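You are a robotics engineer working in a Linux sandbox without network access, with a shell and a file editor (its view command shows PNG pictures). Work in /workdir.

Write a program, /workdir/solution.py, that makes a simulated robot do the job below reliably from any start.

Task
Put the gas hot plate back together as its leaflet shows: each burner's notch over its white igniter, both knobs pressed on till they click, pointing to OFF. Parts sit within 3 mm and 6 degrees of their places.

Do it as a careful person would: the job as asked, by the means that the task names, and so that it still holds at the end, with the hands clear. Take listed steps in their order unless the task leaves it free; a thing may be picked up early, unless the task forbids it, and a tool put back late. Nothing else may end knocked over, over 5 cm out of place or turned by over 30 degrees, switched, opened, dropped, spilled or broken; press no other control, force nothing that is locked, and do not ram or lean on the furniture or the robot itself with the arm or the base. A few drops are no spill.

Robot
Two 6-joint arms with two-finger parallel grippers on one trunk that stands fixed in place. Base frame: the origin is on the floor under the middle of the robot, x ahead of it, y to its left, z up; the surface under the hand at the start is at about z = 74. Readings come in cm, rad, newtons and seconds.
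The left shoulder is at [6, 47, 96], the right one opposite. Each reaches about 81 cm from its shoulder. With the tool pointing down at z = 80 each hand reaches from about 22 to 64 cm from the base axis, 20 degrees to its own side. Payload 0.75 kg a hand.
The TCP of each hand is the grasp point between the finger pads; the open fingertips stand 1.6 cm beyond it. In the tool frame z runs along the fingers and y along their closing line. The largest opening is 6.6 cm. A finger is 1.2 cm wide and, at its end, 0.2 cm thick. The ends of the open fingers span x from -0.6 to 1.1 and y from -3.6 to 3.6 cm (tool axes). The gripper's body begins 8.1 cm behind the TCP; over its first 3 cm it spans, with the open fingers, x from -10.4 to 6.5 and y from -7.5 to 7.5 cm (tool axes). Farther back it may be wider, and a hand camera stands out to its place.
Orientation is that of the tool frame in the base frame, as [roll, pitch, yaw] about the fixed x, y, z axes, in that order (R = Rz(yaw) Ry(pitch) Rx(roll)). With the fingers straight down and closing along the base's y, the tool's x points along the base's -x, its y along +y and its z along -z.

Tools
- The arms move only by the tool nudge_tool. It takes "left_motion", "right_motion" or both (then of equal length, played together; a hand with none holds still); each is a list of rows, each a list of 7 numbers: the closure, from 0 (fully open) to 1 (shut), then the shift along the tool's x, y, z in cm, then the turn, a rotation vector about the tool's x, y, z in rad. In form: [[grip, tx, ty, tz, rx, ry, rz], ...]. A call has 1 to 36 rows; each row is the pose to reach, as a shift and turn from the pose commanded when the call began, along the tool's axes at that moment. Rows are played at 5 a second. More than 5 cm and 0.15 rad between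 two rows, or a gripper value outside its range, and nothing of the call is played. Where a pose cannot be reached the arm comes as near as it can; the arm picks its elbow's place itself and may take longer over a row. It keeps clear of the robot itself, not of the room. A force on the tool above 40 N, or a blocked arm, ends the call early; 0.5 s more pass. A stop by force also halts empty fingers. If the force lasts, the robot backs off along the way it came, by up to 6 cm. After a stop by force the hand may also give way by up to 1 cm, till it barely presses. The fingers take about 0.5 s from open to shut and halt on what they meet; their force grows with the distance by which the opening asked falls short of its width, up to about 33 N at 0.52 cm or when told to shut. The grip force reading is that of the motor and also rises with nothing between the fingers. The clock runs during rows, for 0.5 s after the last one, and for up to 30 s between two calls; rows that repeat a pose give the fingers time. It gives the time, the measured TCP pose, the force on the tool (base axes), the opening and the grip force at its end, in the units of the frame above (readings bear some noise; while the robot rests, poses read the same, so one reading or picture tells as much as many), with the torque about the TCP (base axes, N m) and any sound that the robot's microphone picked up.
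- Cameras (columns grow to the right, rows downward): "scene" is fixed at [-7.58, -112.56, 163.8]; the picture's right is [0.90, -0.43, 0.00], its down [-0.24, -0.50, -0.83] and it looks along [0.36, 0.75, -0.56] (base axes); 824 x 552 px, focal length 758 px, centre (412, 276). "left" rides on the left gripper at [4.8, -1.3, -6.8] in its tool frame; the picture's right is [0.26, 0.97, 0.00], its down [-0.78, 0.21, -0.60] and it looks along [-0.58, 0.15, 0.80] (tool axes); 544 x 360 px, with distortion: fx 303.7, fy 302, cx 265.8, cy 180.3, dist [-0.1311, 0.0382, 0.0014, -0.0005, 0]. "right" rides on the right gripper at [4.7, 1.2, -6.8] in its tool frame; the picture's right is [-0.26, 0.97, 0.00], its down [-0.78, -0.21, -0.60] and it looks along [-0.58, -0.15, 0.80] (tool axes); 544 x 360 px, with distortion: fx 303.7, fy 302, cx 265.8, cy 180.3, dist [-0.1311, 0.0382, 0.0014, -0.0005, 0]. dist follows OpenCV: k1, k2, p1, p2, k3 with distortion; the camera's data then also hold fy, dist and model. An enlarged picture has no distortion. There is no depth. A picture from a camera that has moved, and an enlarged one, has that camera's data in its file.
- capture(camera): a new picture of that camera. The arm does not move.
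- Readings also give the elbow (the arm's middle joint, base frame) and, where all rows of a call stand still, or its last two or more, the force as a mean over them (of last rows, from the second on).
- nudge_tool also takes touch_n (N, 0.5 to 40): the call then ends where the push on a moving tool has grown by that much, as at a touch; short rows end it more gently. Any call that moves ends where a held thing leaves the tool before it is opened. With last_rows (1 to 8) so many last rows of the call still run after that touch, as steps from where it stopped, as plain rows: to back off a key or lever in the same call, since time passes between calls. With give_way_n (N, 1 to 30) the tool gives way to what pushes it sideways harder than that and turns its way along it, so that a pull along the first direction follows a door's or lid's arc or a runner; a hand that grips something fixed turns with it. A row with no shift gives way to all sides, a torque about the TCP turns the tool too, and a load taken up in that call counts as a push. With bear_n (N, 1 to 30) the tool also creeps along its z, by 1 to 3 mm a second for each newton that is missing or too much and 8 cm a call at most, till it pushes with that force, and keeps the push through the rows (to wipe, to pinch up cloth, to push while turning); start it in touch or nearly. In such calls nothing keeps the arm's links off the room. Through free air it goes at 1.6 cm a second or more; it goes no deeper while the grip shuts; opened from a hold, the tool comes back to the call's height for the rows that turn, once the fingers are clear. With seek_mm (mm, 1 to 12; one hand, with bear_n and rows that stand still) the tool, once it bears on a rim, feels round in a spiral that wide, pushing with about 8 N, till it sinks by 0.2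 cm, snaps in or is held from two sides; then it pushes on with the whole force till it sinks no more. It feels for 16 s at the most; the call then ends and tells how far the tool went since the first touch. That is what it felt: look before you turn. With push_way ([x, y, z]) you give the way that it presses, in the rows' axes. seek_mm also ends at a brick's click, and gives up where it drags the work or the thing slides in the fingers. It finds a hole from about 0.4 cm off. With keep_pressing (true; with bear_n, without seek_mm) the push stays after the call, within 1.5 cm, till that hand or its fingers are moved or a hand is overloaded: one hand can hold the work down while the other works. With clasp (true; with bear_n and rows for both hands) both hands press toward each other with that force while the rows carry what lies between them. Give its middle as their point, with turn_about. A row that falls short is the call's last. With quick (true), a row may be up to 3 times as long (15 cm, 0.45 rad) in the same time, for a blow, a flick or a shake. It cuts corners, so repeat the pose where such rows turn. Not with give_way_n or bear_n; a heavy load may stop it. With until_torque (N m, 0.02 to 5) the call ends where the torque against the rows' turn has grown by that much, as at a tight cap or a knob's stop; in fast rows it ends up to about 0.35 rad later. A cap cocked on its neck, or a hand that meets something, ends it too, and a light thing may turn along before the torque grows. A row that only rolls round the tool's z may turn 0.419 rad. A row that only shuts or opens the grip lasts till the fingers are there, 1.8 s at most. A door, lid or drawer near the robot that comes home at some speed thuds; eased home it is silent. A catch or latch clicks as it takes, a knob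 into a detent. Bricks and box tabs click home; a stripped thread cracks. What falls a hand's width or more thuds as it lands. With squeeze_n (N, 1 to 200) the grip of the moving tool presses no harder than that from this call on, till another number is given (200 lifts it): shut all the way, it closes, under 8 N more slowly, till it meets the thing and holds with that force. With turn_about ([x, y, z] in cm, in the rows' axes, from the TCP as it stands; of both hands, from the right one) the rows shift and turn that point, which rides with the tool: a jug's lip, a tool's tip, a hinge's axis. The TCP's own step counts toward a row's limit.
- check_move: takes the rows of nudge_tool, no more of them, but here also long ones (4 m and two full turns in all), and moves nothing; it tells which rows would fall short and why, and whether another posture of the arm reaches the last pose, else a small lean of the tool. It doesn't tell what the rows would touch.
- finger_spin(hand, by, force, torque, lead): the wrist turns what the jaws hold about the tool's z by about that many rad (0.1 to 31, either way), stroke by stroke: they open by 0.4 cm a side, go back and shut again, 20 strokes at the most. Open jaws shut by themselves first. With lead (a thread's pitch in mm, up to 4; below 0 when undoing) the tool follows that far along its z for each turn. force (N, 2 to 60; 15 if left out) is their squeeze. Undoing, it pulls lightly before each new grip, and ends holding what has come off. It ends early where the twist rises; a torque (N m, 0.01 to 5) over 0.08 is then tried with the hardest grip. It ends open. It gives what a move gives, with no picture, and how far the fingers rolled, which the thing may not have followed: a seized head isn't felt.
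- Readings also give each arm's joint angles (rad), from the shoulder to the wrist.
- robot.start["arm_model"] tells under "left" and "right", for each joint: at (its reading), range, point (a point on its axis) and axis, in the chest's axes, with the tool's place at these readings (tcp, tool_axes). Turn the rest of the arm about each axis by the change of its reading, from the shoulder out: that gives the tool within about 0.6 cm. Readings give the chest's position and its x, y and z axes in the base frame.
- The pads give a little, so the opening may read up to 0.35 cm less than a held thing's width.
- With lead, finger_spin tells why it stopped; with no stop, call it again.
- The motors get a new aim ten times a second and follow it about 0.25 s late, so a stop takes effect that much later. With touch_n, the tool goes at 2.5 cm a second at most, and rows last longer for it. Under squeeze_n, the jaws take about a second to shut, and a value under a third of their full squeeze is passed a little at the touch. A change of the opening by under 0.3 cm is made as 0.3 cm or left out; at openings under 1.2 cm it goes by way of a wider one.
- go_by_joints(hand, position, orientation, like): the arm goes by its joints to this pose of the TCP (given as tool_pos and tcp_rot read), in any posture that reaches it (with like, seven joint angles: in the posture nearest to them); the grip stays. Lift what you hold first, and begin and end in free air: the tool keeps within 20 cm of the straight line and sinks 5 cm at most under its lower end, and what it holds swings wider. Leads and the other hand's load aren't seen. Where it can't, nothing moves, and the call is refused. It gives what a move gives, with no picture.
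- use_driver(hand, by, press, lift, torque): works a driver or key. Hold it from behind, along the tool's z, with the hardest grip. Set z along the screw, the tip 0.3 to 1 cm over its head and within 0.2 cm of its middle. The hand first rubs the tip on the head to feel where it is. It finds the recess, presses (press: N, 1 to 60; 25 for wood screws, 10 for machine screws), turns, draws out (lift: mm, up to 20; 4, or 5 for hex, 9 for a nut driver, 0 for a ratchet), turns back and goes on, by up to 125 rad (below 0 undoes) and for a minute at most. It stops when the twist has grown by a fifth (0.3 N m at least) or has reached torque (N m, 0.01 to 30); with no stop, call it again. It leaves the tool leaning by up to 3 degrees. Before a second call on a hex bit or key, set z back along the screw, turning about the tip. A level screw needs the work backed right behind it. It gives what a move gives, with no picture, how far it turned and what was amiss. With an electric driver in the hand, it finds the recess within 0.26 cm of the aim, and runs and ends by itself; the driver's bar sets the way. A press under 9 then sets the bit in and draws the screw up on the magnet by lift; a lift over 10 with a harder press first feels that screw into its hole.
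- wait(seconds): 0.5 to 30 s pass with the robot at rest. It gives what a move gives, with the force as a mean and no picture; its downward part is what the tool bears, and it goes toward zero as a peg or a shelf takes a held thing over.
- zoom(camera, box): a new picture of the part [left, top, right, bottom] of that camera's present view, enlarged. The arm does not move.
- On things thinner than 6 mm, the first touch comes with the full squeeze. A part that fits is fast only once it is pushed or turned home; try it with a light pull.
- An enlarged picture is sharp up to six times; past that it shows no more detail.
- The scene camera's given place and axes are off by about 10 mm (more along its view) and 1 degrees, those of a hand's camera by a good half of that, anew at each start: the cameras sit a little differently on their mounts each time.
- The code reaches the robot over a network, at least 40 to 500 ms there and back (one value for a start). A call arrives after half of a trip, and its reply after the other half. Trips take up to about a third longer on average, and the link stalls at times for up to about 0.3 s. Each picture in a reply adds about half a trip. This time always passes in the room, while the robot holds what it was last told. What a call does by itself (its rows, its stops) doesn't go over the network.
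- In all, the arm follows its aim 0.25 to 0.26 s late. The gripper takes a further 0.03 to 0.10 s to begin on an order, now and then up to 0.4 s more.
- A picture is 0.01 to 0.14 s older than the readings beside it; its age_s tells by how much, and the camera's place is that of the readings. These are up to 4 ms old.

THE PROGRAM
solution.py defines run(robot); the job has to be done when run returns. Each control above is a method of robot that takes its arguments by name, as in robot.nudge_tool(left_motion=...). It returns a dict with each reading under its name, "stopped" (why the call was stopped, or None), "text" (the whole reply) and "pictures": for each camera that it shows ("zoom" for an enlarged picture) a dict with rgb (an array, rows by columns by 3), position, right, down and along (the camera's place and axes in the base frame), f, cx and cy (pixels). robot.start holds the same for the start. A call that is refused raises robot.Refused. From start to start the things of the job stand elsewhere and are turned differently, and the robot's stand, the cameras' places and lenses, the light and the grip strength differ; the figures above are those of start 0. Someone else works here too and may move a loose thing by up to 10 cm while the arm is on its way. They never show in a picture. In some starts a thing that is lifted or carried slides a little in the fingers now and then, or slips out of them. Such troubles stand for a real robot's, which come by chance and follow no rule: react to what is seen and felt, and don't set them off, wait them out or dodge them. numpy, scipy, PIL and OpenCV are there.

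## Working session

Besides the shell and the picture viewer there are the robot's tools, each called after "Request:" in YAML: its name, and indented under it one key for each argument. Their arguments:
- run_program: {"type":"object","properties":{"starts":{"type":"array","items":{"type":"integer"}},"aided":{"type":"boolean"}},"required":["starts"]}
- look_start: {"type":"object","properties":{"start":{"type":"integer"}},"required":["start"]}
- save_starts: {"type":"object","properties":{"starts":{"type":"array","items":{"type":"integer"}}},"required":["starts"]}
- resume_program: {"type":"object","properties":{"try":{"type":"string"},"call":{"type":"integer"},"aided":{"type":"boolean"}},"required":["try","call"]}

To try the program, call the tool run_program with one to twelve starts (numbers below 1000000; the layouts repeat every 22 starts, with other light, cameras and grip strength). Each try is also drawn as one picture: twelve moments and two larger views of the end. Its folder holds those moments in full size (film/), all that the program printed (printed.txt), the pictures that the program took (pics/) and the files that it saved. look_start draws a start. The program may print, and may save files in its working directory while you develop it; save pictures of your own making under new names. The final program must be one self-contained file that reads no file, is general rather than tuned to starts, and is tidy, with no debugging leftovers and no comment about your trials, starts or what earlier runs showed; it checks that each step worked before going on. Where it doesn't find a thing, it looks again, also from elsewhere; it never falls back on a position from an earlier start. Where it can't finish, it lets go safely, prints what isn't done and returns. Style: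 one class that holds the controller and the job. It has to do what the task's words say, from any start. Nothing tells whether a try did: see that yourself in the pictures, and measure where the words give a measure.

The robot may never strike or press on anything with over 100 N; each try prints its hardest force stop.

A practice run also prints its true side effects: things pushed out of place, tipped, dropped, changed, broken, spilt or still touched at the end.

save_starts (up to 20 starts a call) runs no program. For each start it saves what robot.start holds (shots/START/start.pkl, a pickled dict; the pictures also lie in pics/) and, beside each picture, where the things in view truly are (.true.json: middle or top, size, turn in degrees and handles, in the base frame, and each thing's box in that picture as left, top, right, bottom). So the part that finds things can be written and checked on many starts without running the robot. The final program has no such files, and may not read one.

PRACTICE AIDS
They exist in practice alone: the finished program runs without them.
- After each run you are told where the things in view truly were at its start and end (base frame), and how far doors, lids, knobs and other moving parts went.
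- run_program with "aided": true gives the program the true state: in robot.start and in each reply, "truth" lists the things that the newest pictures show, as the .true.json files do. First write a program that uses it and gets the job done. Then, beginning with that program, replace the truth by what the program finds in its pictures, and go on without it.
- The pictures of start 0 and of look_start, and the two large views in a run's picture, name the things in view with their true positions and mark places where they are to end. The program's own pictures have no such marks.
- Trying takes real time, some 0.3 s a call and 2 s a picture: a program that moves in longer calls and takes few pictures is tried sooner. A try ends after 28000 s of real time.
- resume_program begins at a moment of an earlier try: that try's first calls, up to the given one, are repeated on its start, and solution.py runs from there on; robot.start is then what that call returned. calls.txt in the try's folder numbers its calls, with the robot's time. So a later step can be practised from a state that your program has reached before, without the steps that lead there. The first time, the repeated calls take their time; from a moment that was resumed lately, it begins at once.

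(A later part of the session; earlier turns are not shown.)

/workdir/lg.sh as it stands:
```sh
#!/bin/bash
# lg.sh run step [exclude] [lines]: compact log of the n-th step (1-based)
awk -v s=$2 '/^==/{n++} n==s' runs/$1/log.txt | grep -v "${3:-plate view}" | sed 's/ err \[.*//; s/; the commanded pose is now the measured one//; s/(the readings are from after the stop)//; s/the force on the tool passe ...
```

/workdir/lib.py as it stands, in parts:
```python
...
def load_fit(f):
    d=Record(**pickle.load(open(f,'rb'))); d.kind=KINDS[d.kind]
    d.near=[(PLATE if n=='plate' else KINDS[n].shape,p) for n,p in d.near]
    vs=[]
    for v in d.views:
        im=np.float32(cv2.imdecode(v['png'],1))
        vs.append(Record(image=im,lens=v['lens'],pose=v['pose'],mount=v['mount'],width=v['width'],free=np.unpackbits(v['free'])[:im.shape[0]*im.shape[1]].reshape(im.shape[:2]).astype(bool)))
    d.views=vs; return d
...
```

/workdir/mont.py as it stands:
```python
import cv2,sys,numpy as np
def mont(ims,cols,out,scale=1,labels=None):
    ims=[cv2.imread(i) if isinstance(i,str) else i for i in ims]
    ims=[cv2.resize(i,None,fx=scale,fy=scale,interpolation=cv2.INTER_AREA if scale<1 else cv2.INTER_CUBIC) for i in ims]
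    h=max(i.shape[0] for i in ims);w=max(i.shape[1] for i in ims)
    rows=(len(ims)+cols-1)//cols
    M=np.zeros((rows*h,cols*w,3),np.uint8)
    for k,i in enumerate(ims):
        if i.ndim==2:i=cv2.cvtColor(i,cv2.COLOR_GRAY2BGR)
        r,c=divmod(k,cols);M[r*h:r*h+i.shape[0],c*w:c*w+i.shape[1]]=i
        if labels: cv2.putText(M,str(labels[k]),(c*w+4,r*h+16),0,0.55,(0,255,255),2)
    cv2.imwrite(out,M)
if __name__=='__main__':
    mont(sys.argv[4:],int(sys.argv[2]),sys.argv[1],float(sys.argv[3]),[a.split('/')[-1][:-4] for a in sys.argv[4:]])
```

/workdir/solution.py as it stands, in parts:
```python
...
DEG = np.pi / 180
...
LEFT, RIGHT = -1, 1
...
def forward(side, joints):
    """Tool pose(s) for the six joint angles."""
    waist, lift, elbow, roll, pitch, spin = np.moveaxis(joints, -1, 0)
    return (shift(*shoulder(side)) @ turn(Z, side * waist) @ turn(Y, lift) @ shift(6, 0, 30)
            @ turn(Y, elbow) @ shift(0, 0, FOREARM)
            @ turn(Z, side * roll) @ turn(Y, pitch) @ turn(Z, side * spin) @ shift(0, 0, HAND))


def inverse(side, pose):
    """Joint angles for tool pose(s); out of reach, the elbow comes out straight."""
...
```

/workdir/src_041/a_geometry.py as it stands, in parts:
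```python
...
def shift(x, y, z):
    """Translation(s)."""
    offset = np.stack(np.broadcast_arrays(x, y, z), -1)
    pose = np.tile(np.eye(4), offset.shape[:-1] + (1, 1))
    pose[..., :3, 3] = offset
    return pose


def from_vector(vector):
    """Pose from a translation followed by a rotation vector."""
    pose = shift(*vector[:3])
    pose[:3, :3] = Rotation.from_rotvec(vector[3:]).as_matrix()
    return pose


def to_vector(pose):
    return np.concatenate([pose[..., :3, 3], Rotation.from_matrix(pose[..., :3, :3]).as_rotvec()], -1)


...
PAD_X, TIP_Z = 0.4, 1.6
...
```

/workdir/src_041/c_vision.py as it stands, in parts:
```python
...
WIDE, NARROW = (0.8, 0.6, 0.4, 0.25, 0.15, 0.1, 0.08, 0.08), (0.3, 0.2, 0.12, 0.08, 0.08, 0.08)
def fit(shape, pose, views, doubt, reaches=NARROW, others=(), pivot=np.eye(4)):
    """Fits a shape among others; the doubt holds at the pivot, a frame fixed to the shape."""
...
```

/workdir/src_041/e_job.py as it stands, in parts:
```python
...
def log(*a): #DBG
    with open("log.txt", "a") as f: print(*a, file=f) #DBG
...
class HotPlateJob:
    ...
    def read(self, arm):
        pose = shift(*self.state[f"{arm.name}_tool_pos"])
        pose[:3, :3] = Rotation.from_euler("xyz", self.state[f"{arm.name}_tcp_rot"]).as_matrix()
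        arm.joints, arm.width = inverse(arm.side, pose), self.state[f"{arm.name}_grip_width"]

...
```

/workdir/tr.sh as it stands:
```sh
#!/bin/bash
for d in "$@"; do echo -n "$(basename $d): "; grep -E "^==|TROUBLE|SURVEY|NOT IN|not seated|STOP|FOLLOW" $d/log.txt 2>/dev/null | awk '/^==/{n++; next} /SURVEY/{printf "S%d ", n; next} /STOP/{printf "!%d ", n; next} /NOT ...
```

View /workdir/v/a.png

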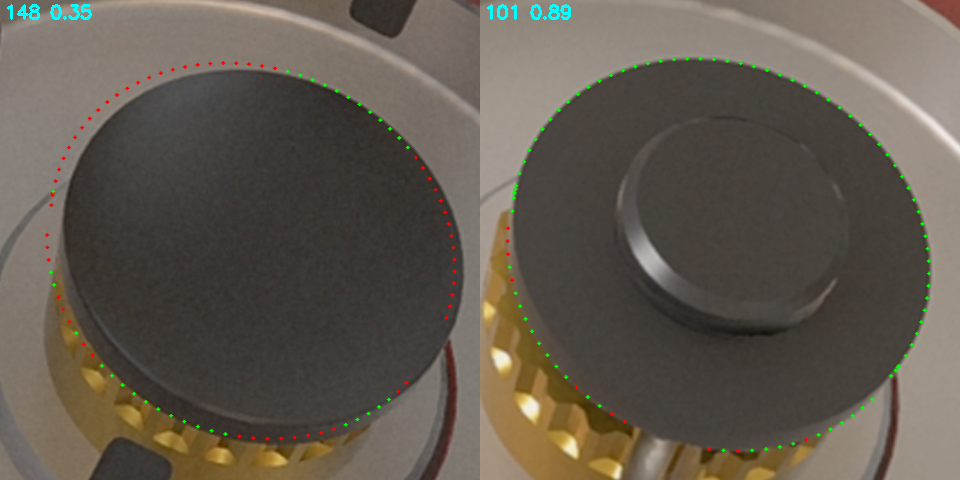

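```bash
cd /workdir; cat > slips.py <<'EOF'
import glob,re,sys
for d in sorted(glob.glob('runs/0[2-9][0-9]_start*')):
    if int(d[5:8])<int(sys.argv[1]): continue
    try: L=open(d+'/log.txt').read().split('\n')
    except: continue
    head=''
    for i,l in enumerate(L):
        if l.startswith('=='): head=l
        if 'TROUBLE' in l and ('left the tool' in l or 'slipped' in l):
            nxt=[x for x in L[i+1:i+40] if '[fit' in x or 'found' in x]
            f=lambda x:re.sub(r'\s+',' ',re.sub(r'\[fit\d+\]|yaw.*|n\d+ ','',x)).strip()
            fd=[x for x in nxt[:8] if 'found' in x]
            print(d[5:],'L' if 'left the' in l else 'S',f(nxt[0]) if nxt else '', '->', f(fd[0]) if fd else '')
EOF
python slips.py 28
```

```text
035_start1 S drip pan 0.87 441 [48.54 25.99 75.14] tilt 0.3 -> 
035_start1 L grate 0.10 73 [52.37 25.08 82.36] tilt 3.8 -> found grate 0.99 [52.4 24. 75.3] tilt 0
035_start11 L small cap 0.18 35 [ 40.47 -15.09 78.56] tilt 0.2 -> found small cap 0.98 [ 40.3 -15.4 75.2] tilt 2
035_start6 S knob 0.98 176 [ 47.34 -20.47 75.18] tilt 0.5 -> 
035_start6 S grate 0.10 65 [67.72 5.64 93.07] tilt 12.6 -> 
035_start7 S knob 0.99 175 [38.17 -0.19 75.09] tilt 0.5 -> 
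036_start11 S grate 0.88 628 [ 62.37 -32.86 74.54] tilt 5.1 -> 
037_start11 S grate 0.06 42 [ 53.31 -37.05 83.94] tilt 0.9 -> found grate 0.73 [ 57.8 -42.6 75.1] tilt 4
037_start11 S grate 0.14 105 [ 57.91 -43.08 77.17] tilt 0.4 -> found grate 0.74 [ 57.6 -43.6 74.5] tilt 1
037_start11 S grate 0.14 101 [ 57.59 -43.86 76.93] tilt 1.0 -> found grate 0.74 [ 57.2 -44.3 74.5] tilt 1
037_start11 S grate 0.24 182 [ 57.47 -44.55 76.73] tilt 0.8 -> found grate 0.73 [ 57.4 -44.8 74.5] tilt 1
037_start11 S  -> 
038_start11 L grate 0.08 51 [ 59.47 -35.57 92. ] tilt 8.6 -> found grate 0.97 [ 64.3 -38.2 74.6] tilt 5
038_start11 S  -> 
040_start11 L small burner 0.43 164 [ 52.23 -44.17 78.1 ] tilt 0.6 -> found small burner 0.91 [ 52.2 -44.2 75.1] tilt 0
040_start11 L grate 0.20 135 [60.26 29.26 84.32] tilt 6.5 -> found grate 1.00 [59.3 29.4 75.3] tilt 0
040_start14 L grate 0.12 88 [ 59.76 -48.48 79.12] tilt 1.0 -> found grate 0.99 [ 59.5 -47.9 75.2] tilt 0
040_start20 L large burner 0.12 49 [39.1 8.88 82.77] tilt 4.5 -> found large burner 0.77 [38.1 7.9 75.2] tilt 2
040_start6 S large burner 0.90 363 [46.86 7.03 75.15] tilt 1.0 -> 
040_start6 S grate 0.86 540 [65.32 6.03 80.83] tilt 0.1 -> found grate 0.98 [ 57. -34.3 75.2] tilt 0
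041_start10 L grate 0.09 71 [ 61.65 -37.53 79.2 ] tilt 3.8 -> found grate 0.94 [ 59.4 -37.1 74.8] tilt 5
041_start16 L large burner 0.21 54 [40.36 13.67 83.56] tilt 7.0 -> found large burner 0.82 [39.4 14. 75.2] tilt 1
041_start16 L grate 0.12 75 [60.09 5.21 96.06] tilt 10.2 -> found grate 0.86 [62.4 6.3 80.4] tilt 18
041_start17 L large cap 0.41 93 [39.59 20.41 78.51] tilt 0.5 -> found large cap 0.98 [39.6 20.4 75.4] tilt 1
041_start19 L small cap 0.01 7 [43.19 2.21 90. ] tilt 53.7 -> found small cap 0.80 [49.5 1.9 81. ] tilt 34
041_start21 L drip pan 1.00 515 [ 42.85 -29.24 75.17] tilt 0.3 -> 
041_start21 L grate 0.13 92 [ 61.14 -24.08 84.22] tilt 5.8 -> found grate 0.94 [ 58.1 -23.9 75.1] tilt 0
041_start3 L drip pan 0.27 127 [44.18 34.92 78.46] tilt 0.3 -> found drip pan 0.96 [44.1 35.6 75.3] tilt 1
```

```bash
cd /workdir; cat lib.py; ./lg.sh 041_start16 2 "plate view\|plate 0\|settle\|lower\|press" 1,60; echo; ./lg.sh 041_start10 2 "plate view\|plate 0\|settle\|press" 1,80
```

```text
import glob
exec(''.join(open(f).read() for f in sorted(glob.glob('/workdir/src/[a-d]_*.py'))))
import pickle,json,time
from mont import mont
np.set_printoptions(precision=2,suppress=True,linewidth=170)
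def mklens(p): return Record(focal=np.array([p['f'],p.get('fy',p['f'])]),centre=np.array([p['cx'],p['cy']])-0.5,distortion=np.array(p.get('dist',np.zeros(5)),float))
def readT(r,h):
    T=shift(*r[h+'_tool_pos']);T[:3,:3]=Rotation.from_euler('xyz',r[h+'_tcp_rot']).as_matrix();return T
def draw(view,items,scale=1,others=()):
    im=cv2.resize((255*(np.float32(view.image)[...,::-1]/255.)**0.7).astype(np.uint8),None,fx=scale,fy=scale,interpolation=cv2.INTER_CUBIC)
    im[~cv2.resize(view.free.astype(np.uint8),im.shape[1::-1],interpolation=0).astype(bool),0]//=2
    for k,(shape,pose) in enumerate(items):
        e=outline(shape,pose,view,[it for j,it in enumerate(items) if j!=k]+list(others))
        if len(e.points):
          for p in (pixels_of(view,apply(pose,e.points))+0.5)*scale-0.5: cv2.circle(im,tuple(np.round(p*16).astype(int)),10,[(0,255,0),(255,255,0),(255,0,255)][k%3],-1,cv2.LINE_AA,4)
    return im
KINDS={k.name:k for k,_ in STEPS}
def load_fit(f):
    d=Record(**pickle.load(open(f,'rb'))); d.kind=KINDS[d.kind]
    d.near=[(PLATE if n=='plate' else KINDS[n].shape,p) for n,p in d.near]
    vs=[]
    for v in d.views:
        im=np.float32(cv2.imdecode(v['png'],1))
        vs.append(Record(image=im,lens=v['lens'],pose=v['pose'],mount=v['mount'],width=v['width'],free=np.unpackbits(v['free'])[:im.shape[0]*im.shape[1]].reshape(im.shape[:2]).astype(bool)))
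    d.views=vs; return d
def load_survey(f):
    d=Record(**pickle.load(open(f,'rb')))
    d.views=[Record(image=(im:=np.float32(cv2.imdecode(v['png'],1))),lens=v['lens'],pose=v['pose'],mount=v['mount'],width=v['width'],free=np.unpackbits(v['free'])[:im.shape[0]*im.shape[1]].reshape(im.shape[:2]).astype(bool)) for v in d.views]
    return d
== knob -9.5 778.9|[fit15] knob 0.99 154 n1 [36.63 -15.14 75.16] tilt 0.5 yaw 110.5|[fit16] knob 0.99 158 n1 [36.62 -15.13 75.15] tilt 0.0 yaw 110.7|plan cost 1.2 right w1.2 lean 10 None [inf inf 1.2 inf]|[fit17] knob 0.98 97 n1 [36.67 -15.11 75.21] tilt 0.0 yaw 110.4|[fit18] knob 0.99 101 n1 [36.65 -15.09 75.23] tilt 0.1 yaw 110.4|[fit19] knob 0.98 104 n1 [36.63 -15.11 75.26] tilt 0.1 yaw 110.3|at grasp [0.118 -0.026 0.011 0.001 -0. -0.003]|width 1.06|[fit20] knob 0.98 58 n1 [36.83 -15.16 78.54] tilt 0.5 yaw 110.2|held width 1.06 [-0.127 -0.009 0.007 0.004 -0.003 0. ]|place tip 0 [0.75 0.67 1.32 -0.23 1.06 -2.31]|[fit21] knob 0.64 39 n4 [47.72 -13.33 85.54] tilt 0.9 yaw -1.9|held width 1.06 [-0.281 -0.012 -0.017 0.012 -0.006 0.055]|[fit22] knob 0.68 42 n4 [48.04 -13.19 83.3 ] tilt 0.3 yaw 0.8|held width 1.06 [-0.246 -0.008 -0.018 0.01 -0.006 0.052]|[fit23] knob 0.57 37 n8 [47.91 -13.37 83.04] tilt 0.7 yaw -4.0|held width 1.06 [-0.223 -0.027 -0.126 0.002 0.001 0.14 ]|[fit24] knob 0.62 40 n4 [48.07 -13.43 83.18] tilt 0.2 yaw 2.4|held width 1.06 [-0.203 -0.01 -0.211 0.006 0.002 0.12 ]|[fit25] knob 0.58 38 n4 [47.94 -13.4 83.02] tilt 0.2 yaw 0.7|held width 1.06 [-0.219 -0.006 -0.181 0.004 0. 0.129]|heard: snap|[fit26] knob 0.82 85 n3 [47.91 -13.31 80.99] tilt 0.7 yaw 7.6|seat error [-0.01 0.02 -0.05] tilt 0.7 yaw 6.6|not seated yet

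== knob -9.5 661.1|[fit9] knob 0.95 160 n41 [31.84 -17.19 74.81] tilt 27.9 yaw -40.0|[fit10] knob 0.95 160 n1 [31.84 -17.19 74.81] tilt 27.9 yaw -40.1|plan cost 9.3 right w3.4 lean 34 [45.649 -32.175] [inf inf 10.7 inf]|[fit11] knob 0.96 81 n1 [31.8 -17.2 74.84] tilt 27.9 yaw -39.8|[fit12] knob 0.99 82 n1 [31.79 -17.17 74.85] tilt 27.9 yaw -39.8|[fit13] knob 1.00 87 n1 [31.82 -17.18 74.85] tilt 27.9 yaw -39.8|lower 0.17 [-0.35 -0.36 0.03] [-6.8, -9.3, 6.0]|lower -0.03 [-0.26 -0.33 -0.15] [-6.9, -9.3, 4.9]|at grasp [0.362 -0.058 0.258 0.005 0.012 -0.005]|width 3.29|[fit14] knob 1.00 66 n1 [31.99 -16.81 78.15] tilt 29.6 yaw -40.1|held width 3.29 [-0.283 0.019 -0.258 -0.002 -0.024 0.011]|lower -0.06 [0.01 -0.03 0.05] [-4.3, -1.6, 6.0]|not seated yet|[fit15] knob 0.91 158 n1 [45.89 -32.26 75.19] tilt 1.3 yaw -121.1|[fit16] knob 0.98 163 n1 [45.92 -32.24 75.19] tilt 0.0 yaw -121.5|plan cost 0.8 right w1.2 lean 22 None [inf inf 0.8 inf]|[fit17] knob 1.00 89 n1 [45.94 -32.27 75.25] tilt 0.0 yaw -120.9|[fit18] knob 1.00 87 n1 [45.98 -32.31 75.29] tilt 0.0 yaw -120.9|[fit19] knob 1.00 88 n1 [45.94 -32.25 75.29] tilt 0.0 yaw -120.9|lower 0.15 [-0.15 0.03 0.13] [-4.4, -3.2, 4.7]|lower -0.05 [-0.11 0.04 -0.09] [-3.1, -1.5, 5.5]|at grasp [-0.015 0.112 0.089 -0.001 0.002 0.002]|width 1.08|[fit20] knob 0.98 56 n1 [45.87 -32.1 78.32] tilt 0.6 yaw -121.1|held width 1.08 [0.029 0.007 -0.097 -0.007 -0.001 -0.005]|place tip 0 [0.87 0.71 1.28 -0.32 0.88 -1.99]|[fit21] knob 0.98 56 n1 [47.41 -7.2 85.47] tilt 0.3 yaw -1.1|held width 1.08 [0.027 0.005 -0.099 -0.003 -0.001 -0.002]|[fit22] knob 0.98 55 n1 [47.36 -7.36 82.59] tilt 0.9 yaw -0.9|held width 1.08 [-0.057 0. 0.131 0.005 -0.014 0.001]|[fit23] knob 1.00 56 n1 [47.41 -7.16 83.05] tilt 0.1 yaw -0.7|held width 1.08 [-0.058 -0. 0.132 0.005 -0.014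 0. ]|lower 0.07 [0.05 0.23 0.92] [2.9, 7.2, 13.6]|lower -0.73 [0.14 0.22 0.88] [-4.6, -2.0, 17.9]|lower -0.75 [0.16 0.22 0.87] [-4.0, -2.5, 18.1]|NOT IN|place tip 0 [0.88 0.71 1.27 -0.34 0.89 -1.98]|[fit24] knob 0.73 41 n4 [47.3 -7.27 85.65] tilt 0.7 yaw -1.1|held width 1.08 [-0.078 0.022 -0.033 -0.003 -0.004 -0.001]|[fit25] knob 0.77 44 n4 [47.45 -7.34 82.81] tilt 0.3 yaw -1.7|held width 1.08 [-0.007 0.004 0.026 0.003 -0.005 0.012]|[fit26] knob 0.84 48 n1 [47.26 -7.3 82.82] tilt 0.8 yaw -0.2|held width 1.08 [-0.066 0. 0.096 0.003 -0.013 0.002]|[fit27] knob 0.62 35 n4 [47.43 -7.05 83.33] tilt 1.7 yaw -2.5|held width 1.08 [-0.109 0.015 0.002 0.002 -0.004 0.038]|[fit28] knob 0.59 33 n4 [47.57 -7.15 83.18] tilt 0.4 yaw -0.9|held width 1.08 [-0.098 0.015 -0.019 0.002 -0.004 0.042]|[fit29] knob 0.59 33 n4 [47.43 -7.35 82.78] tilt 0.5 yaw -0.7|held width 1.08 [-0.097 0.014 -0.02 0.002 -0.004 0.042]|[fit30] knob 0.62 35 n4 [47.38 -7.27 83. ] tilt 0.2 yaw -0.8|held width 1.08 [-0.088 0.013 -0.035 0.002 -0.004 0.044]|lower 0.15 [0.07 0.07 0.55] [-1.1, -2.6, 7.3]|lower -0.28 [0.08 0.06 0.48] [1.0, 1.8, 11.8]|lower -0.64 [0.08 0.07 0.46] [-0.1, -0.1, 13.9]|lower -0.67 [0.08 0.07 0.45] [-1.3, -0.1, 14.7]|NOT IN|TROUBLE the knob does not go into its place|lower -0.01 [-0.06 0.06 0.51] [-4.3, -5.4, 8.7]|lower -0.4 [-0.02 0.08 0.48] [-5.2, -7.7, 12.5]|lower -0.63 [0.03 0.11 0.48] [-8.4, -10.1, 15.1]|[fit31] knob 0.96 179 n1 [39.98 -9.42 75.24] tilt 1.3 yaw -28.1|[fit32] knob 0.92 174 n1 [39.96 -9.37 75.27] tilt 0.0 yaw -27.8|plan cost 0.8 right w1.2 lean 19 None [inf inf 0.8 inf]|[fit33] knob 0.93 83 n1 [40.05 -9.42 75.26] tilt 0.0 yaw -27.9|[fit34] knob 0.92 79 n1 [40.09 -9.4 75.3 ] tilt 0.0 yaw -28.0|[fit35] knob 0.92 83 n1 [40.09 -9.43 75.29] tilt 0.1 yaw -28.0|lower 0.2 [-0.01 0.21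 0.4 ] [2.2, 1.1, 4.7]|lower -0.08 [-0.02 0.22 0.18] [0.2, 0.8, 4.6]|lower -0.28 [-0.01 0.21 -0.06] [2.1, 3.3, 4.8]|at grasp [-0.12 -0.184 0.022 0.005 0.001 -0. ]|width 1.08|[fit36] knob 1.00 56 n1 [40.34 -9.06 78.5 ] tilt 0.8 yaw -27.6|held width 1.08 [0.098 -0.004 -0.027 0.005 0.003 -0.004]|place tip 0 [0.86 0.74 1.22 -0.25 0.95 -2.05]|[fit37] knob 1.00 56 n1 [47.27 -7.2 85.57] tilt 0.1 yaw -0.9|held width 1.08 [0.097 -0.002 -0.03 0.005 0.004 -0.003]|[fit38] knob 0.98 55 n1 [47.49 -7.19 83.05] tilt 0.2 yaw -0.9|held width 1.08 [0.097 -0.002 -0.027 0.005 0.004 -0.003]
```

```bash
cd /workdir; cat > k1.py <<'EOF'
from lib import *
for run,ns in (('041_start16',(20,21,23,25)),('041_start10',(21,22,23,24,25,26,27,30)),('041_start17',(9,10,12,20,21))):
    first=None
    for n in ns:
        d=load_fit(f'runs/{run}/fit{n:03d}.pkl'); v=d.views[0]
        tool=v.pose@inv(v.mount); res=[]
        for dx,dz,ry in product((-.5,0,.5),(-.5,0,.5),(0,)):
            pose=tool@PAD0@from_vector([dx,0,dz,0,ry,0])@inv(d.pivot) if (PAD0:=shift(PAD_X,0,1.0)) is not None else 0
            f=fit(d.kind.shape,pose,[v],[.2,.03,.2,.005,.025,.005],WIDE,d.near,d.pivot)
            res.append((f.score*min(f.count/20,1),f.count,dx,dz,to_vector(inv(PAD0)@inv(tool)@f.pose@d.pivot)))
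        res.sort(key=lambda r:-r[0])
        print(run[4:],n,'old %.2f'%d.found.score,*['| %.2f %d (%.1f %.1f) %s'%(*r[:4],r[4][[0,2,4]].round(2)) for r in res[:3]])
EOF
python k1.py
```

```text
start16 20 old 0.98 | 0.98 61 (0.0 0.5) [-0.14  0.04 -0.  ] | 0.98 60 (0.0 0.0) [-0.13  0.01 -0.  ] | 0.46 25 (0.0 -0.5) [-0.15 -0.62 -0.  ]
start16 21 old 0.64 | 1.00 68 (0.0 0.0) [-0.14  0.27  0.  ] | 1.00 70 (0.0 0.5) [-0.17  0.34  0.01] | 0.58 33 (0.0 -0.5) [-0.03 -0.63 -0.  ]
start16 23 old 0.57 | 0.91 62 (0.0 0.0) [-0.13  0.25  0.  ] | 0.89 62 (0.0 0.5) [-0.17  0.34  0.01] | 0.54 31 (0.0 -0.5) [-0.03 -0.64 -0.  ]
start16 25 old 0.58 | 0.88 60 (0.0 0.0) [-0.13  0.24 -0.  ] | 0.86 60 (0.0 0.5) [-0.17  0.34  0.01] | 0.55 36 (-0.5 0.5) [-0.51  0.34  0.  ]
start10 21 old 0.98 | 0.98 56 (0.0 -0.5) [ 0.05 -0.17 -0.01] | 0.98 56 (0.0 0.0) [ 0.03 -0.1  -0.  ] | 0.41 24 (0.0 0.5) [-0.16  0.4  -0.01]
start10 22 old 0.98 | 0.98 57 (0.0 0.0) [-0.06  0.14 -0.01] | 0.98 57 (0.0 0.5) [-0.09  0.19 -0.  ] | 0.39 21 (0.0 -0.5) [ 0.14 -0.42 -0.  ]
start10 23 old 1.00 | 1.00 58 (0.0 0.0) [-0.06  0.14 -0.01] | 1.00 58 (0.0 0.5) [-0.09  0.2  -0.  ] | 0.42 22 (0.0 -0.5) [ 0.16 -0.45 -0.  ]
start10 24 old 0.73 | 0.77 44 (0.0 0.0) [-0.06  0.08 -0.01] | 0.59 33 (0.0 0.5) [-0.2   0.33 -0.  ] | 0.48 27 (-0.5 0.5) [-0.25  0.45  0.  ]
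start10 25 old 0.77 | 0.89 51 (0.0 0.5) [-0.18  0.23 -0.  ] | 0.77 44 (0.0 0.0) [-0.06  0.09 -0.01] | 0.38 20 (0.0 -0.5) [ 0.09 -0.44  0.  ]
start10 26 old 0.84 | 0.91 52 (0.0 0.5) [-0.18  0.23 -0.  ] | 0.82 47 (0.0 0.0) [-0.07  0.1  -0.01] | 0.38 20 (0.0 -0.5) [ 0.08 -0.43  0.  ]
start10 27 old 0.62 | 0.91 51 (-0.5 0.5) [-0.3   0.49 -0.  ] | 0.91 51 (0.0 0.5) [-0.27  0.45 -0.01] | 0.36 20 (0.0 0.0) [-0.11 -0.01 -0.  ]
start10 30 old 0.62 | 0.91 51 (-0.5 0.5) [-0.3   0.49 -0.  ] | 0.91 51 (0.0 0.5) [-0.27  0.45 -0.01] | 0.36 20 (0.0 0.0) [-0.11 -0.01 -0.  ]
start17 9 old 0.95 | 0.95 35 (-0.5 0.0) [-0.39 -0.05 -0.  ] | 0.24 13 (-0.5 -0.5) [-0.37 -0.45  0.  ] | 0.19 13 (0.0 0.0) [-0.01 -0.01 -0.  ]
start17 10 old 0.71 | 0.62 23 (-0.5 0.0) [-0.48 -0.11  0.  ] | 0.35 16 (-0.5 -0.5) [-0.58 -0.48 -0.  ] | 0.25 15 (0.0 0.0) [ 0.03  0.01 -0.  ]
start17 12 old 0.71 | 0.61 23 (-0.5 0.0) [-0.49 -0.1   0.  ] | 0.35 16 (-0.5 -0.5) [-0.59 -0.49 -0.  ] | 0.21 14 (0.0 0.0) [-0.    0.02 -0.  ]
start17 20 old 0.81 | 0.80 45 (0.0 0.0) [-0.06  0.06  0.  ] | 0.48 24 (-0.5 0.0) [-0.32 -0.05  0.01] | 0.47 23 (0.0 -0.5) [ 0.   -0.55 -0.  ]
start17 21 old 0.75 | 0.75 42 (0.0 0.0) [-0.05  0.04  0.  ] | 0.48 24 (-0.5 0.0) [-0.32 -0.06  0.01] | 0.43 21 (0.0 -0.5) [-0.01 -0.53 -0.  ]
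```

```bash
cd /workdir; grep -n "" runs/041_start17/calls.txt | awk '$2>2256' | cut -c1-140 | sed -n 1,45p
```

```text
688:688 2256.9 s nudge_tool
689:689 2257.3 s zoom
690:690 2264.8 s nudge_tool
691:691 2268.5 s nudge_tool
692:692 2269.0 s zoom
693:693 2276.2 s nudge_tool
694:694 2282.9 s nudge_tool
695:695 2283.3 s zoom
696:696 2291.1 s nudge_tool
697:697 2298.1 s nudge_tool
698:698 2299.4 s nudge_tool
699:699 2299.8 s zoom
700:700 2307.0 s nudge_tool
701:701 2313.9 s nudge_tool
702:702 2315.0 s nudge_tool
703:703 2315.4 s zoom
704:704 2323.5 s nudge_tool
705:705 2330.4 s nudge_tool
706:706 2337.4 s nudge_tool
707:707 2338.5 s nudge_tool
708:708 2345.5 s nudge_tool
709:709 2352.4 s nudge_tool
710:710 2359.4 s nudge_tool
711:711 2363.8 s nudge_tool
712:712 2364.2 s zoom
713:713 2368.6 s nudge_tool
714:714 2369.0 s zoom
715:715 2373.4 s nudge_tool
716:716 2373.8 s zoom
717:717 2378.3 s nudge_tool
718:718 2378.7 s zoom
719:719 2380.7 s nudge_tool
720:720 2384.8 s nudge_tool
721:721 2386.1 s nudge_tool
722:722 2387.2 s nudge_tool
723:723 2388.9 s nudge_tool
724:724 2389.3 s capture
725:725 2391.5 s nudge_tool
726:726 2393.2 s nudge_tool
727:727 2394.8 s nudge_tool
728:728 2396.5 s nudge_tool
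729:729 2398.1 s nudge_tool
730:730 2399.8 s nudge_tool
731:731 2401.7 s nudge_tool
732:732 2403.1 s nudge_tool
```

```bash
cd /workdir; cat src/[a-d]_*.py > solution.py; cat >> solution.py <<'EOF'

def run(robot):
    np.set_printoptions(precision=3, suppress=True, linewidth=170)
    def joints(s):
        pose = shift(*s["right_tool_pos"]); pose[:3, :3] = Rotation.from_euler("xyz", s["right_tcp_rot"]).as_matrix()
        return inverse(RIGHT, pose)
    def say(t, s):
        print(t, (joints(s) / DEG).round(1), s["right_tool_pos"], s["right_ft_force"], s["right_grip_width"], (s["stopped"] or "")[:70], round(s["time"],1))
    def go(q):
        pose = forward(RIGHT, q)
        return robot.go_by_joints(hand="right", position=pose[:3, 3].tolist(), like=np.insert(q, 2, 0).tolist(), orientation=Rotation.from_matrix(pose[:3, :3]).as_euler("xyz").tolist())
    s = robot.wait(seconds=0.5); say("start", s)
    q0 = joints(s)
    for k, up in enumerate((2, 3, 3.5, 4, 4.5, 5, 6, 8, 12)):
        q = q0 - DEG * np.array([0, up, 1.5, 0, 0, 0])
        try:
            s = go(q); say(f"go {up}", s)
            if not s["stopped"]:
                s = robot.wait(seconds=0.6); say("   rest", s)
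        except robot.Refused as e: print("refused", e)
EOF
```

```text
(no output)
```

Request:
resume_program:
  try: "041_start17"
  call: 724

```text
start 17: the program ran to its end; ended at 2413 s after 17 calls; force stops 3, the hardest at 40 N; side effects: hp grate small is still touched; picture: runs/042_start17/film.png
truly, at the start (base frame, cm): gas hot plate middle [56.2, 8.6, 79.1], turned -91.0 degrees; drip pan middle [40.1, 46.8, 75.9], turned 64.0 degrees; large burner middle [35.5, 28.6, 76.2], turned -108.0 degrees; large burner cap middle [40.0, 20.5, 75.8], turned -173.0 degrees; burner grate middle [59.3, 49.2, 76.7], turned 135.0 degrees; drip pan middle [42.5, -24.4, 75.9], turned -174.0 degrees; small burner middle [33.4, -10.1, 76.2], turned 150.0 degrees; small burner cap middle [37.8, -2.6, 75.8], turned -91.0 degrees; burner grate middle [58.0, -22.4, 77.3], turned -91.0 degrees; burner knob middle [31.2, 13.4, 76.0], turned 47.0 degrees; burner knob middle [32.7, 4.5, 76.5], turned 131.0 degrees; hot plate board middle [49.9, 8.7, 74.6], turned -91.0 degrees
truly, at the end (base frame, cm): gas hot plate middle [56.3, 8.6, 79.1], turned -91.0 degrees; drip pan middle [58.5, 18.0, 81.5], turned 164.0 degrees; large burner middle [58.5, 18.0, 82.4], turned -90.0 degrees; large burner cap middle [58.5, 17.9, 83.4], turned 137.0 degrees; burner grate middle [58.4, 17.9, 82.9], turned 89.0 degrees; drip pan middle [58.1, -1.0, 81.5], turned 98.0 degrees; small burner middle [58.2, -0.9, 82.4], turned -90.0 degrees; small burner cap middle [58.1, -1.0, 83.4], turned -65.0 degrees; burner grate middle [58.3, -0.6, 84.1], turned -90.0 degrees; burner knob middle [47.1, -0.8, 82.4], turned -91.0 degrees; hot plate board middle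 [50.0, 8.7, 74.6], turned -91.0 degrees; soap dispenser leaflet middle [81.9, 8.0, 87.3], turned -90.0 degrees; tealight warmer leaflet middle [81.9, -34.5, 87.3], turned -90.0 degrees
start [  48.2   51.2   58.7  -44.5   46.5 -107.6] [56.77, -5.53, 85.51] [-0.1, 2.8, 4.8] 3.56  2391.0
go 2 [  48.2   51.2   58.   -44.2   47.  -108.1] [56.88, -5.43, 85.89] [-12.5, -14.2, -4.4] 3.56  2392.1
   rest [  48.1   51.1   57.9  -44.    46.9 -108.4] [56.91, -5.37, 85.98] [-0.7, -0.5, -3.7] 3.56  2393.6
go 3 [  48.1   51.1   57.9  -44.1   46.8 -108.1] [56.94, -5.34, 86.02] [8.4, 10.8, -6.4] 3.56  2394.8
   rest [  48.1   51.1   58.   -44.3   46.7 -108. ] [56.96, -5.34, 86.04] [8.1, 8.8, -6.9] 3.56  2396.3
go 3.5 [  48.1   51.1   57.8  -43.9   46.9 -108.4] [56.93, -5.32, 86.05] [4.4, 5.6, -10.1] 3.56  2397.4
   rest [  48.1   51.    57.9  -44.    46.7 -108.3] [56.93, -5.3, 86.12] [4.3, 5.3, -9.9] 3.56  2398.9
go 4 [  48.1   51.    57.9  -43.9   46.7 -108.4] [56.93, -5.28, 86.17] [4.4, 4.7, -11.4] 3.56  2400.1
   rest [  48.1   50.9   57.8  -43.8   46.7 -108.5] [56.95, -5.27, 86.24] [4.4, 4.6, -11.6] 3.56  2401.6
go 4.5 [  48.1   50.9   57.7  -44.    46.8 -108.5] [56.99, -5.26, 86.38] [8.6, 8.8, -11.6] 3.56  2402.7
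   rest [  48.1   50.8   57.8  -44.1   46.8 -108.4] [57.01, -5.26, 86.47] [9.6, 9.8, -11.7] 3.56  2404.2
go 5 [  48.2   50.8   57.7  -44.2   46.8 -108. ] [57.04, -5.24, 86.55] [14.5, 15.6, -13.6] 3.56  2405.4
   rest [  48.2   50.7   57.7  -44.2   46.8 -107.9] [57.04, -5.24, 86.66] [13.5, 16.1, -13.8] 3.56  2406.9
go 6 [  48.1   50.6   57.8  -44.1   46.7 -108.2] [57.04, -5.23, 86.71] [22.6, 25.8, -15.9] 3.56  2408.0
   rest [  48.1   50.6   57.7  -44.1   46.8 -108.3] [57.05, -5.22, 86.77] [21.5, 25.3, -15.9] 3.56  2409.5
go 8 [  48.1   50.5   57.7  -43.5   46.9 -109. ] [56.96, -5.22, 86.71] [-8.6, -9.8, -2.3] 3.56 stopped (right hand): the force on the tool passed its limit at 40 N ( 2410.9
go 12 [  48.2   50.6   57.7  -43.5   47.1 -109.2] [56.93, -5.25, 86.69] [-8.0, -9.0, -1.7] 3.56 stopped (right hand): the force on the tool passed its limit at 40 N ( 2412.4
```

```bash
cd /workdir; ./lg.sh 041_start16 14 "plate view\|plate 0\|settle\|lower" 1,44 | cut -c1-3500; grep -n "^==" runs/041_start16/log.txt | tail -2; awk '$2>2000' runs/041_start16/calls.txt | awk '{printf "%s:%s:%s ", $1,$2,substr($4,1,3)}' | cut -c1-2600
```

```text
324:== small cap -9.5 1787.9
352:== grate 9.5 1891.5
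586:2000.4:nud 587:2003.5:nud 588:2004.3:go_ 589:2004.5:zoo 590:2011.3:nud 591:2017.9:nud 592:2019.1:nud 593:2019.3:zoo 594:2027.6:nud 595:2034.3:nud 596:2035.3:nud 597:2035.5:cap 598:2041.2:nud 599:2041.4:cap 600:2048.4:nud 601:2055.1:nud 602:2061.8:nud 603:2064.6:nud 604:2071.3:nud 605:2078.0:nud 606:2084.6:nud 607:2085.4:nud 608:2085.6:cap 609:2092.6:nud 610:2099.2:nud 611:2105.9:nud 612:2112.6:nud 613:2119.2:nud 614:2125.1:nud 615:2125.2:cap 616:2132.2:nud 617:2138.8:nud 618:2144.5:nud 619:2151.4:nud 620:2158.1:nud 621:2164.7:nud 622:2169.4:nud 623:2169.5:cap 624:2174.7:nud 625:2174.8:cap 626:2181.8:nud 627:2188.5:nud 628:2195.1:nud 629:2199.0:nud 630:2205.7:nud 631:2212.4:nud 632:2219.0:nud 633:2219.9:nud 634:2220.0:cap 635:2227.2:nud 636:2227.3:zoo 637:2234.2:nud 638:2240.9:nud 639:2243.5:nud 640:2243.7:zoo 641:2251.2:nud 642:2257.8:nud 643:2259.1:nud 644:2259.2:zoo 645:2263.1:nud 646:2263.3:zoo 647:2264.8:nud 648:2268.8:nud 649:2269.7:nud 650:2271.1:nud 651:2271.2:cap 652:2273.2:nud 653:2274.6:nud 654:2276.1:nud 655:2277.6:nud 656:2279.1:nud 657:2280.7:nud 658:2282.2:nud 659:2283.7:nud 660:2285.0:nud 661:2286.4:nud 662:2287.7:nud 663:2289.1:nud 664:2294.0:nud 665:2295.1:nud 666:2295.9:nud 667:2296.7:nud 668:2298.2:nud 669:2300.8:nud 670:2302.2:nud 671:2308.1:nud 672:2309.0:go_ 673:2309.1:zoo 674:2315.9:nud 675:2322.3:nud 676:2322.4:zoo 677:2330.7:nud 678:2337.3:nud 679:2337.6:zoo 680:2344.4:nud 681:2350.8:nud 682:2351.0:zoo 683:2358.6:nud 684:2365.0:nud 685:2365.2:zoo 686:2372.0:nud 687:2378.4:nud 688:2378.6:zoo 689:2386.3:nud 690:2392.7:nud 691:2392.8:zoo 692:2399.6:nud 693:2406.1:nud 694:2406.2:zoo 695:2413.8:nud 696:2420.2:nud 697:2420.4:zoo 698:2427.2:nud 699:2433.6:nud 700:2433.7:zoo 701:2441.3:nud 702:2447.7:nud 703:2447.8:zoo 704:2454.6:nud 705:2461.1:nud 706:2461.2:zoo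 707:2468.8:nud 708:2475.3:nud 709:2475.4:zoo 710:2482.2:nud 711:2488.7:nud 712:2488.9:zoo 713:2496.3:nud 714:2502.9:nud 715:2509.6:nud 716:2510.6:nud 717:2513.2:nud 
```

```bash
cd /workdir; ./lg.sh 041_start16 13 "plate view\|plate 0\|settle\|lower" 1,36 | cut -c1-3300
```

```text
== grate 9.5 1891.5|[fit100] grate 0.93 683 n1 [61.23 28.6 75.2 ] tilt 0.0 yaw 8.8|[fit101] grate 0.92 679 n1 [61.23 28.6 75.2 ] tilt 0.0 yaw 8.8|plan cost 2.9 left w3.6 lean 49 None [2.9 26.4 inf inf]|[fit102] grate 0.94 261 n1 [61.22 28.61 75.25] tilt 0.1 yaw 8.7|[fit103] grate 0.92 253 n1 [61.32 28.59 75.35] tilt 0.2 yaw 8.7|at grasp [0.049 0.251 0.11 -0.008 0.001 0.002]|width 3.57|[fit104] grate 0.97 119 n1 [61.49 28.68 78.81] tilt 0.4 yaw 8.8|held width 3.57 [-0.091 0.003 -0.16 0. 0.002 -0.007]|place tip 0 [0.51 0.86 1.15 0.98 0.91 1.53]|STOP stopped in row 29 (left hand): the held thing left the tool [0.51 0.65 1.09 0.92 0.97 1.62] [-10.6, 5.9, -3.4] fly travel|TROUBLE the left arm stopped: stopped in row 29 (left hand): the held thing left the tool|[fit105] grate 0.12 75 n14 [60.09 5.21 96.06] tilt 10.2 yaw 0.6|SURVEY 3 7|found grate 0.86 [62.4 6.3 80.4] tilt 18 yaw 3|[fit106] grate 0.86 564 n1 [62.37 6.29 80.4 ] tilt 17.5 yaw 3.4|[fit107] grate 0.86 566 n1 [62.37 6.29 80.4 ] tilt 17.5 yaw 3.4|plan cost 58.4 left w0.8 lean 46 None [inf 58.4 inf inf]|[fit108] grate 0.87 209 n1 [62.39 6.21 80.42] tilt 17.4 yaw 3.5|[fit109] grate 0.85 201 n1 [62.44 6.27 80.4 ] tilt 17.3 yaw 3.7|at grasp [0.086 -0.064 0.129 0.006 0.007 -0.006]|width 0.8|[fit110] grate 0.55 39 n8 [62.45 6.36 80.32] tilt 17.5 yaw 4.0|[fit111] grate 0.90 53 n1 [62.24 6.2 80.46] tilt 16.0 yaw 1.9|held width 0.8 [-0.181 -0.008 -0.128 -0.03 0.019 0.021]|place tip 0 [0.82 0.73 1.43 -1.01 0.7 -1.56]|STOP stopped in row 5 (left hand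): 40 N [0.7 0.87 0.97 -0.44 0.96 -2.19] [5.8, -3.7, -1.0] fly travel|STOP stopped in row 5 (left hand): 40 N [0.7 0.87 0.96 -0.44 0.97 -2.2 ] [7.6, -5.7, -1.2] fly travel|STOP stopped in row 5 (left hand): 40 N [0.7 0.87 0.96 -0.43 0.98 -2.2 ] [5.3, -4.7, 0.1] fly travel|STOP stopped in row 5 (left hand): 40 N [0.7 0.86 0.95 -0.43 0.98 -2.21] [4.2, -3.2, -0.3] fly travel|STOP stopped in row 5 (left hand): 40 N [0.7 0.85 0.95 -0.43 0.98 -2.22] [1.9, -0.6, -2.8] fly travel|STOP stopped in row 5 (left hand): 40 N [0.7 0.85 0.93 -0.43 0.99 -2.23] [4.7, -4.2, -0.8] fly travel|STOP stopped in row 5 (left hand): 40 N [0.7 0.85 0.94 -0.43 0.99 -2.23] [5.9, -4.5, 0.4] fly travel|STOP stopped in row 5 (left hand): 40 N [0.7 0.84 0.93 -0.43 0.99 -2.24] [6.0, -4.8, 0.1] fly travel|STOP stopped in row 4 (left hand): 40 N [0.7 0.84 0.92 -0.42 1. -2.25] [6.6, -5.1, 0.6] fly travel
```

```bash
cd /workdir; ./tr.sh runs/041_start36; ./lg.sh 041_start36 13 "plate view\|plate 0\|settle\|lower\|fit" 1,60 | cut -c1-3000; grep calibrated -A2 runs/041_start36/log.txt;  ./lg.sh 041_start36 14 "plate view\|plate 0\|lower\|fit" 1,40 | cut -c1-2000
```

```text
041_start36: S0 [13 grate cannot be put down as it is held] [13 grate cannot be put down as it is held] [13 grate cannot be put down as it is held] [13 grate cannot be put down as it is held] [13 grate cannot be put down as it is held] S13 
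== grate 9.5 1481.7|plan cost 13.5 left w3.6 lean 55 None [13.5 31.5 inf inf]|at grasp [0.008 0.321 0.08 -0. 0.002 -0.011]|width 3.56|held width 3.56 [-0.08 0.012 -0.085 0.006 0.009 0.011]|TROUBLE the grate cannot be put down as it is held|plan cost 13.0 left w3.6 lean 55 None [13. 31.4 inf inf]|at grasp [-0.132 0.216 0.092 -0.006 -0.001 -0.001]|width 3.56|held width 3.56 [0.069 0.007 -0.053 0.006 0.009 -0. ]|TROUBLE the grate cannot be put down as it is held|plan cost 13.0 left w3.6 lean 55 None [13. 31.4 inf inf]|at grasp [-0.062 0.193 0.07 -0.006 -0.001 0. ]|width 3.56|held width 3.56 [0.034 0.011 -0.057 0.006 0.009 0. ]|TROUBLE the grate cannot be put down as it is held|plan cost 13.0 left w3.6 lean 55 None [13. 31.4 inf inf]|at grasp [-0.035 0.385 0.096 -0.006 -0.001 -0.013]|width 3.56|held width 3.56 [-0.056 0.012 -0.027 0.006 0.01 0.009]|TROUBLE the grate cannot be put down as it is held|plan cost 13.0 left w3.6 lean 55 None [13. 31.4 inf inf]|at grasp [-0.07 0.254 0.074 -0.008 -0.004 -0.002]|width 3.56|held width 3.56 [0.053 0.009 -0.04 0.006 0.008 -0. ]|TROUBLE the grate cannot be put down as it is held|SURVEY 2 5|found grate 0.99 [50.7 20.9 75.4] tilt 0 yaw 81|plan cost 10.7 left w3.6 lean 55 None [10.7 31.8 inf inf]|at grasp [-0.133 0.259 0.082 -0.008 -0.005 -0.004]|width 3.56|held width 3.56 [0.139 -0.002 -0.03 0.001 0.009 -0. ]|place tip 0 [0.92 1.11 0.71 -1. 0.86 -1.82]|held width 3.56 [0.145 0.002 -0.045 0.002 0.006 0.001]|held width 3.56 [0.165 0.004 -0.076 0.003 0.003 0.003]|held width 3.56 [0.14 -0.001 -0.042 0.002 0.007 0.001]|held width 3.56 [0.141 -0.001 -0.045 0.002 0.007 0. ]|seat error [-0.01 0.01 -0.03] tilt 0.1 yaw -0.0
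calibrated [ 56.39 -14.07  80.92] -0.87 rms [0.81 0.56 0.87 0.56 0.9  0.48] 18
   [-0.54 -0.31  0.15  1.83  0.93  2.77] [ 0.01 -0.02 -0.09]
   [-0.23 -0.01  0.32  0.12  0.95 -5.67] [-0.01  0.02  0.1 ]
== grate -9.5 2052.1|plan cost 0.7 right w3.6 lean 19 None [inf inf 0.7 25.5]|settle 0 miss 0.09 h 0.39|at grasp [0.068 -0.063 -0.004 0. 0.008 0.004]|width 3.56|held width 3.56 [-0.088 -0.016 0.058 0.006 -0.017 -0.005]|place tip 0 [0.33 0.64 1.33 0.37 1.05 1.85]|held width 3.56 [-0.089 -0.01 0.056 0.008 -0.014 -0.005]|held width 3.56 [-0.085 -0.003 0.044 0.009 -0.015 -0.005]|settle 0 miss 0.24 h 0.78|held width 3.56 [-0.088 -0.01 0.05 0.007 -0.015 -0.005]|settle 1 miss 0.08 h 0.10|seat error [0.06 0.11 0.03] tilt 0.1 yaw 0.1
```

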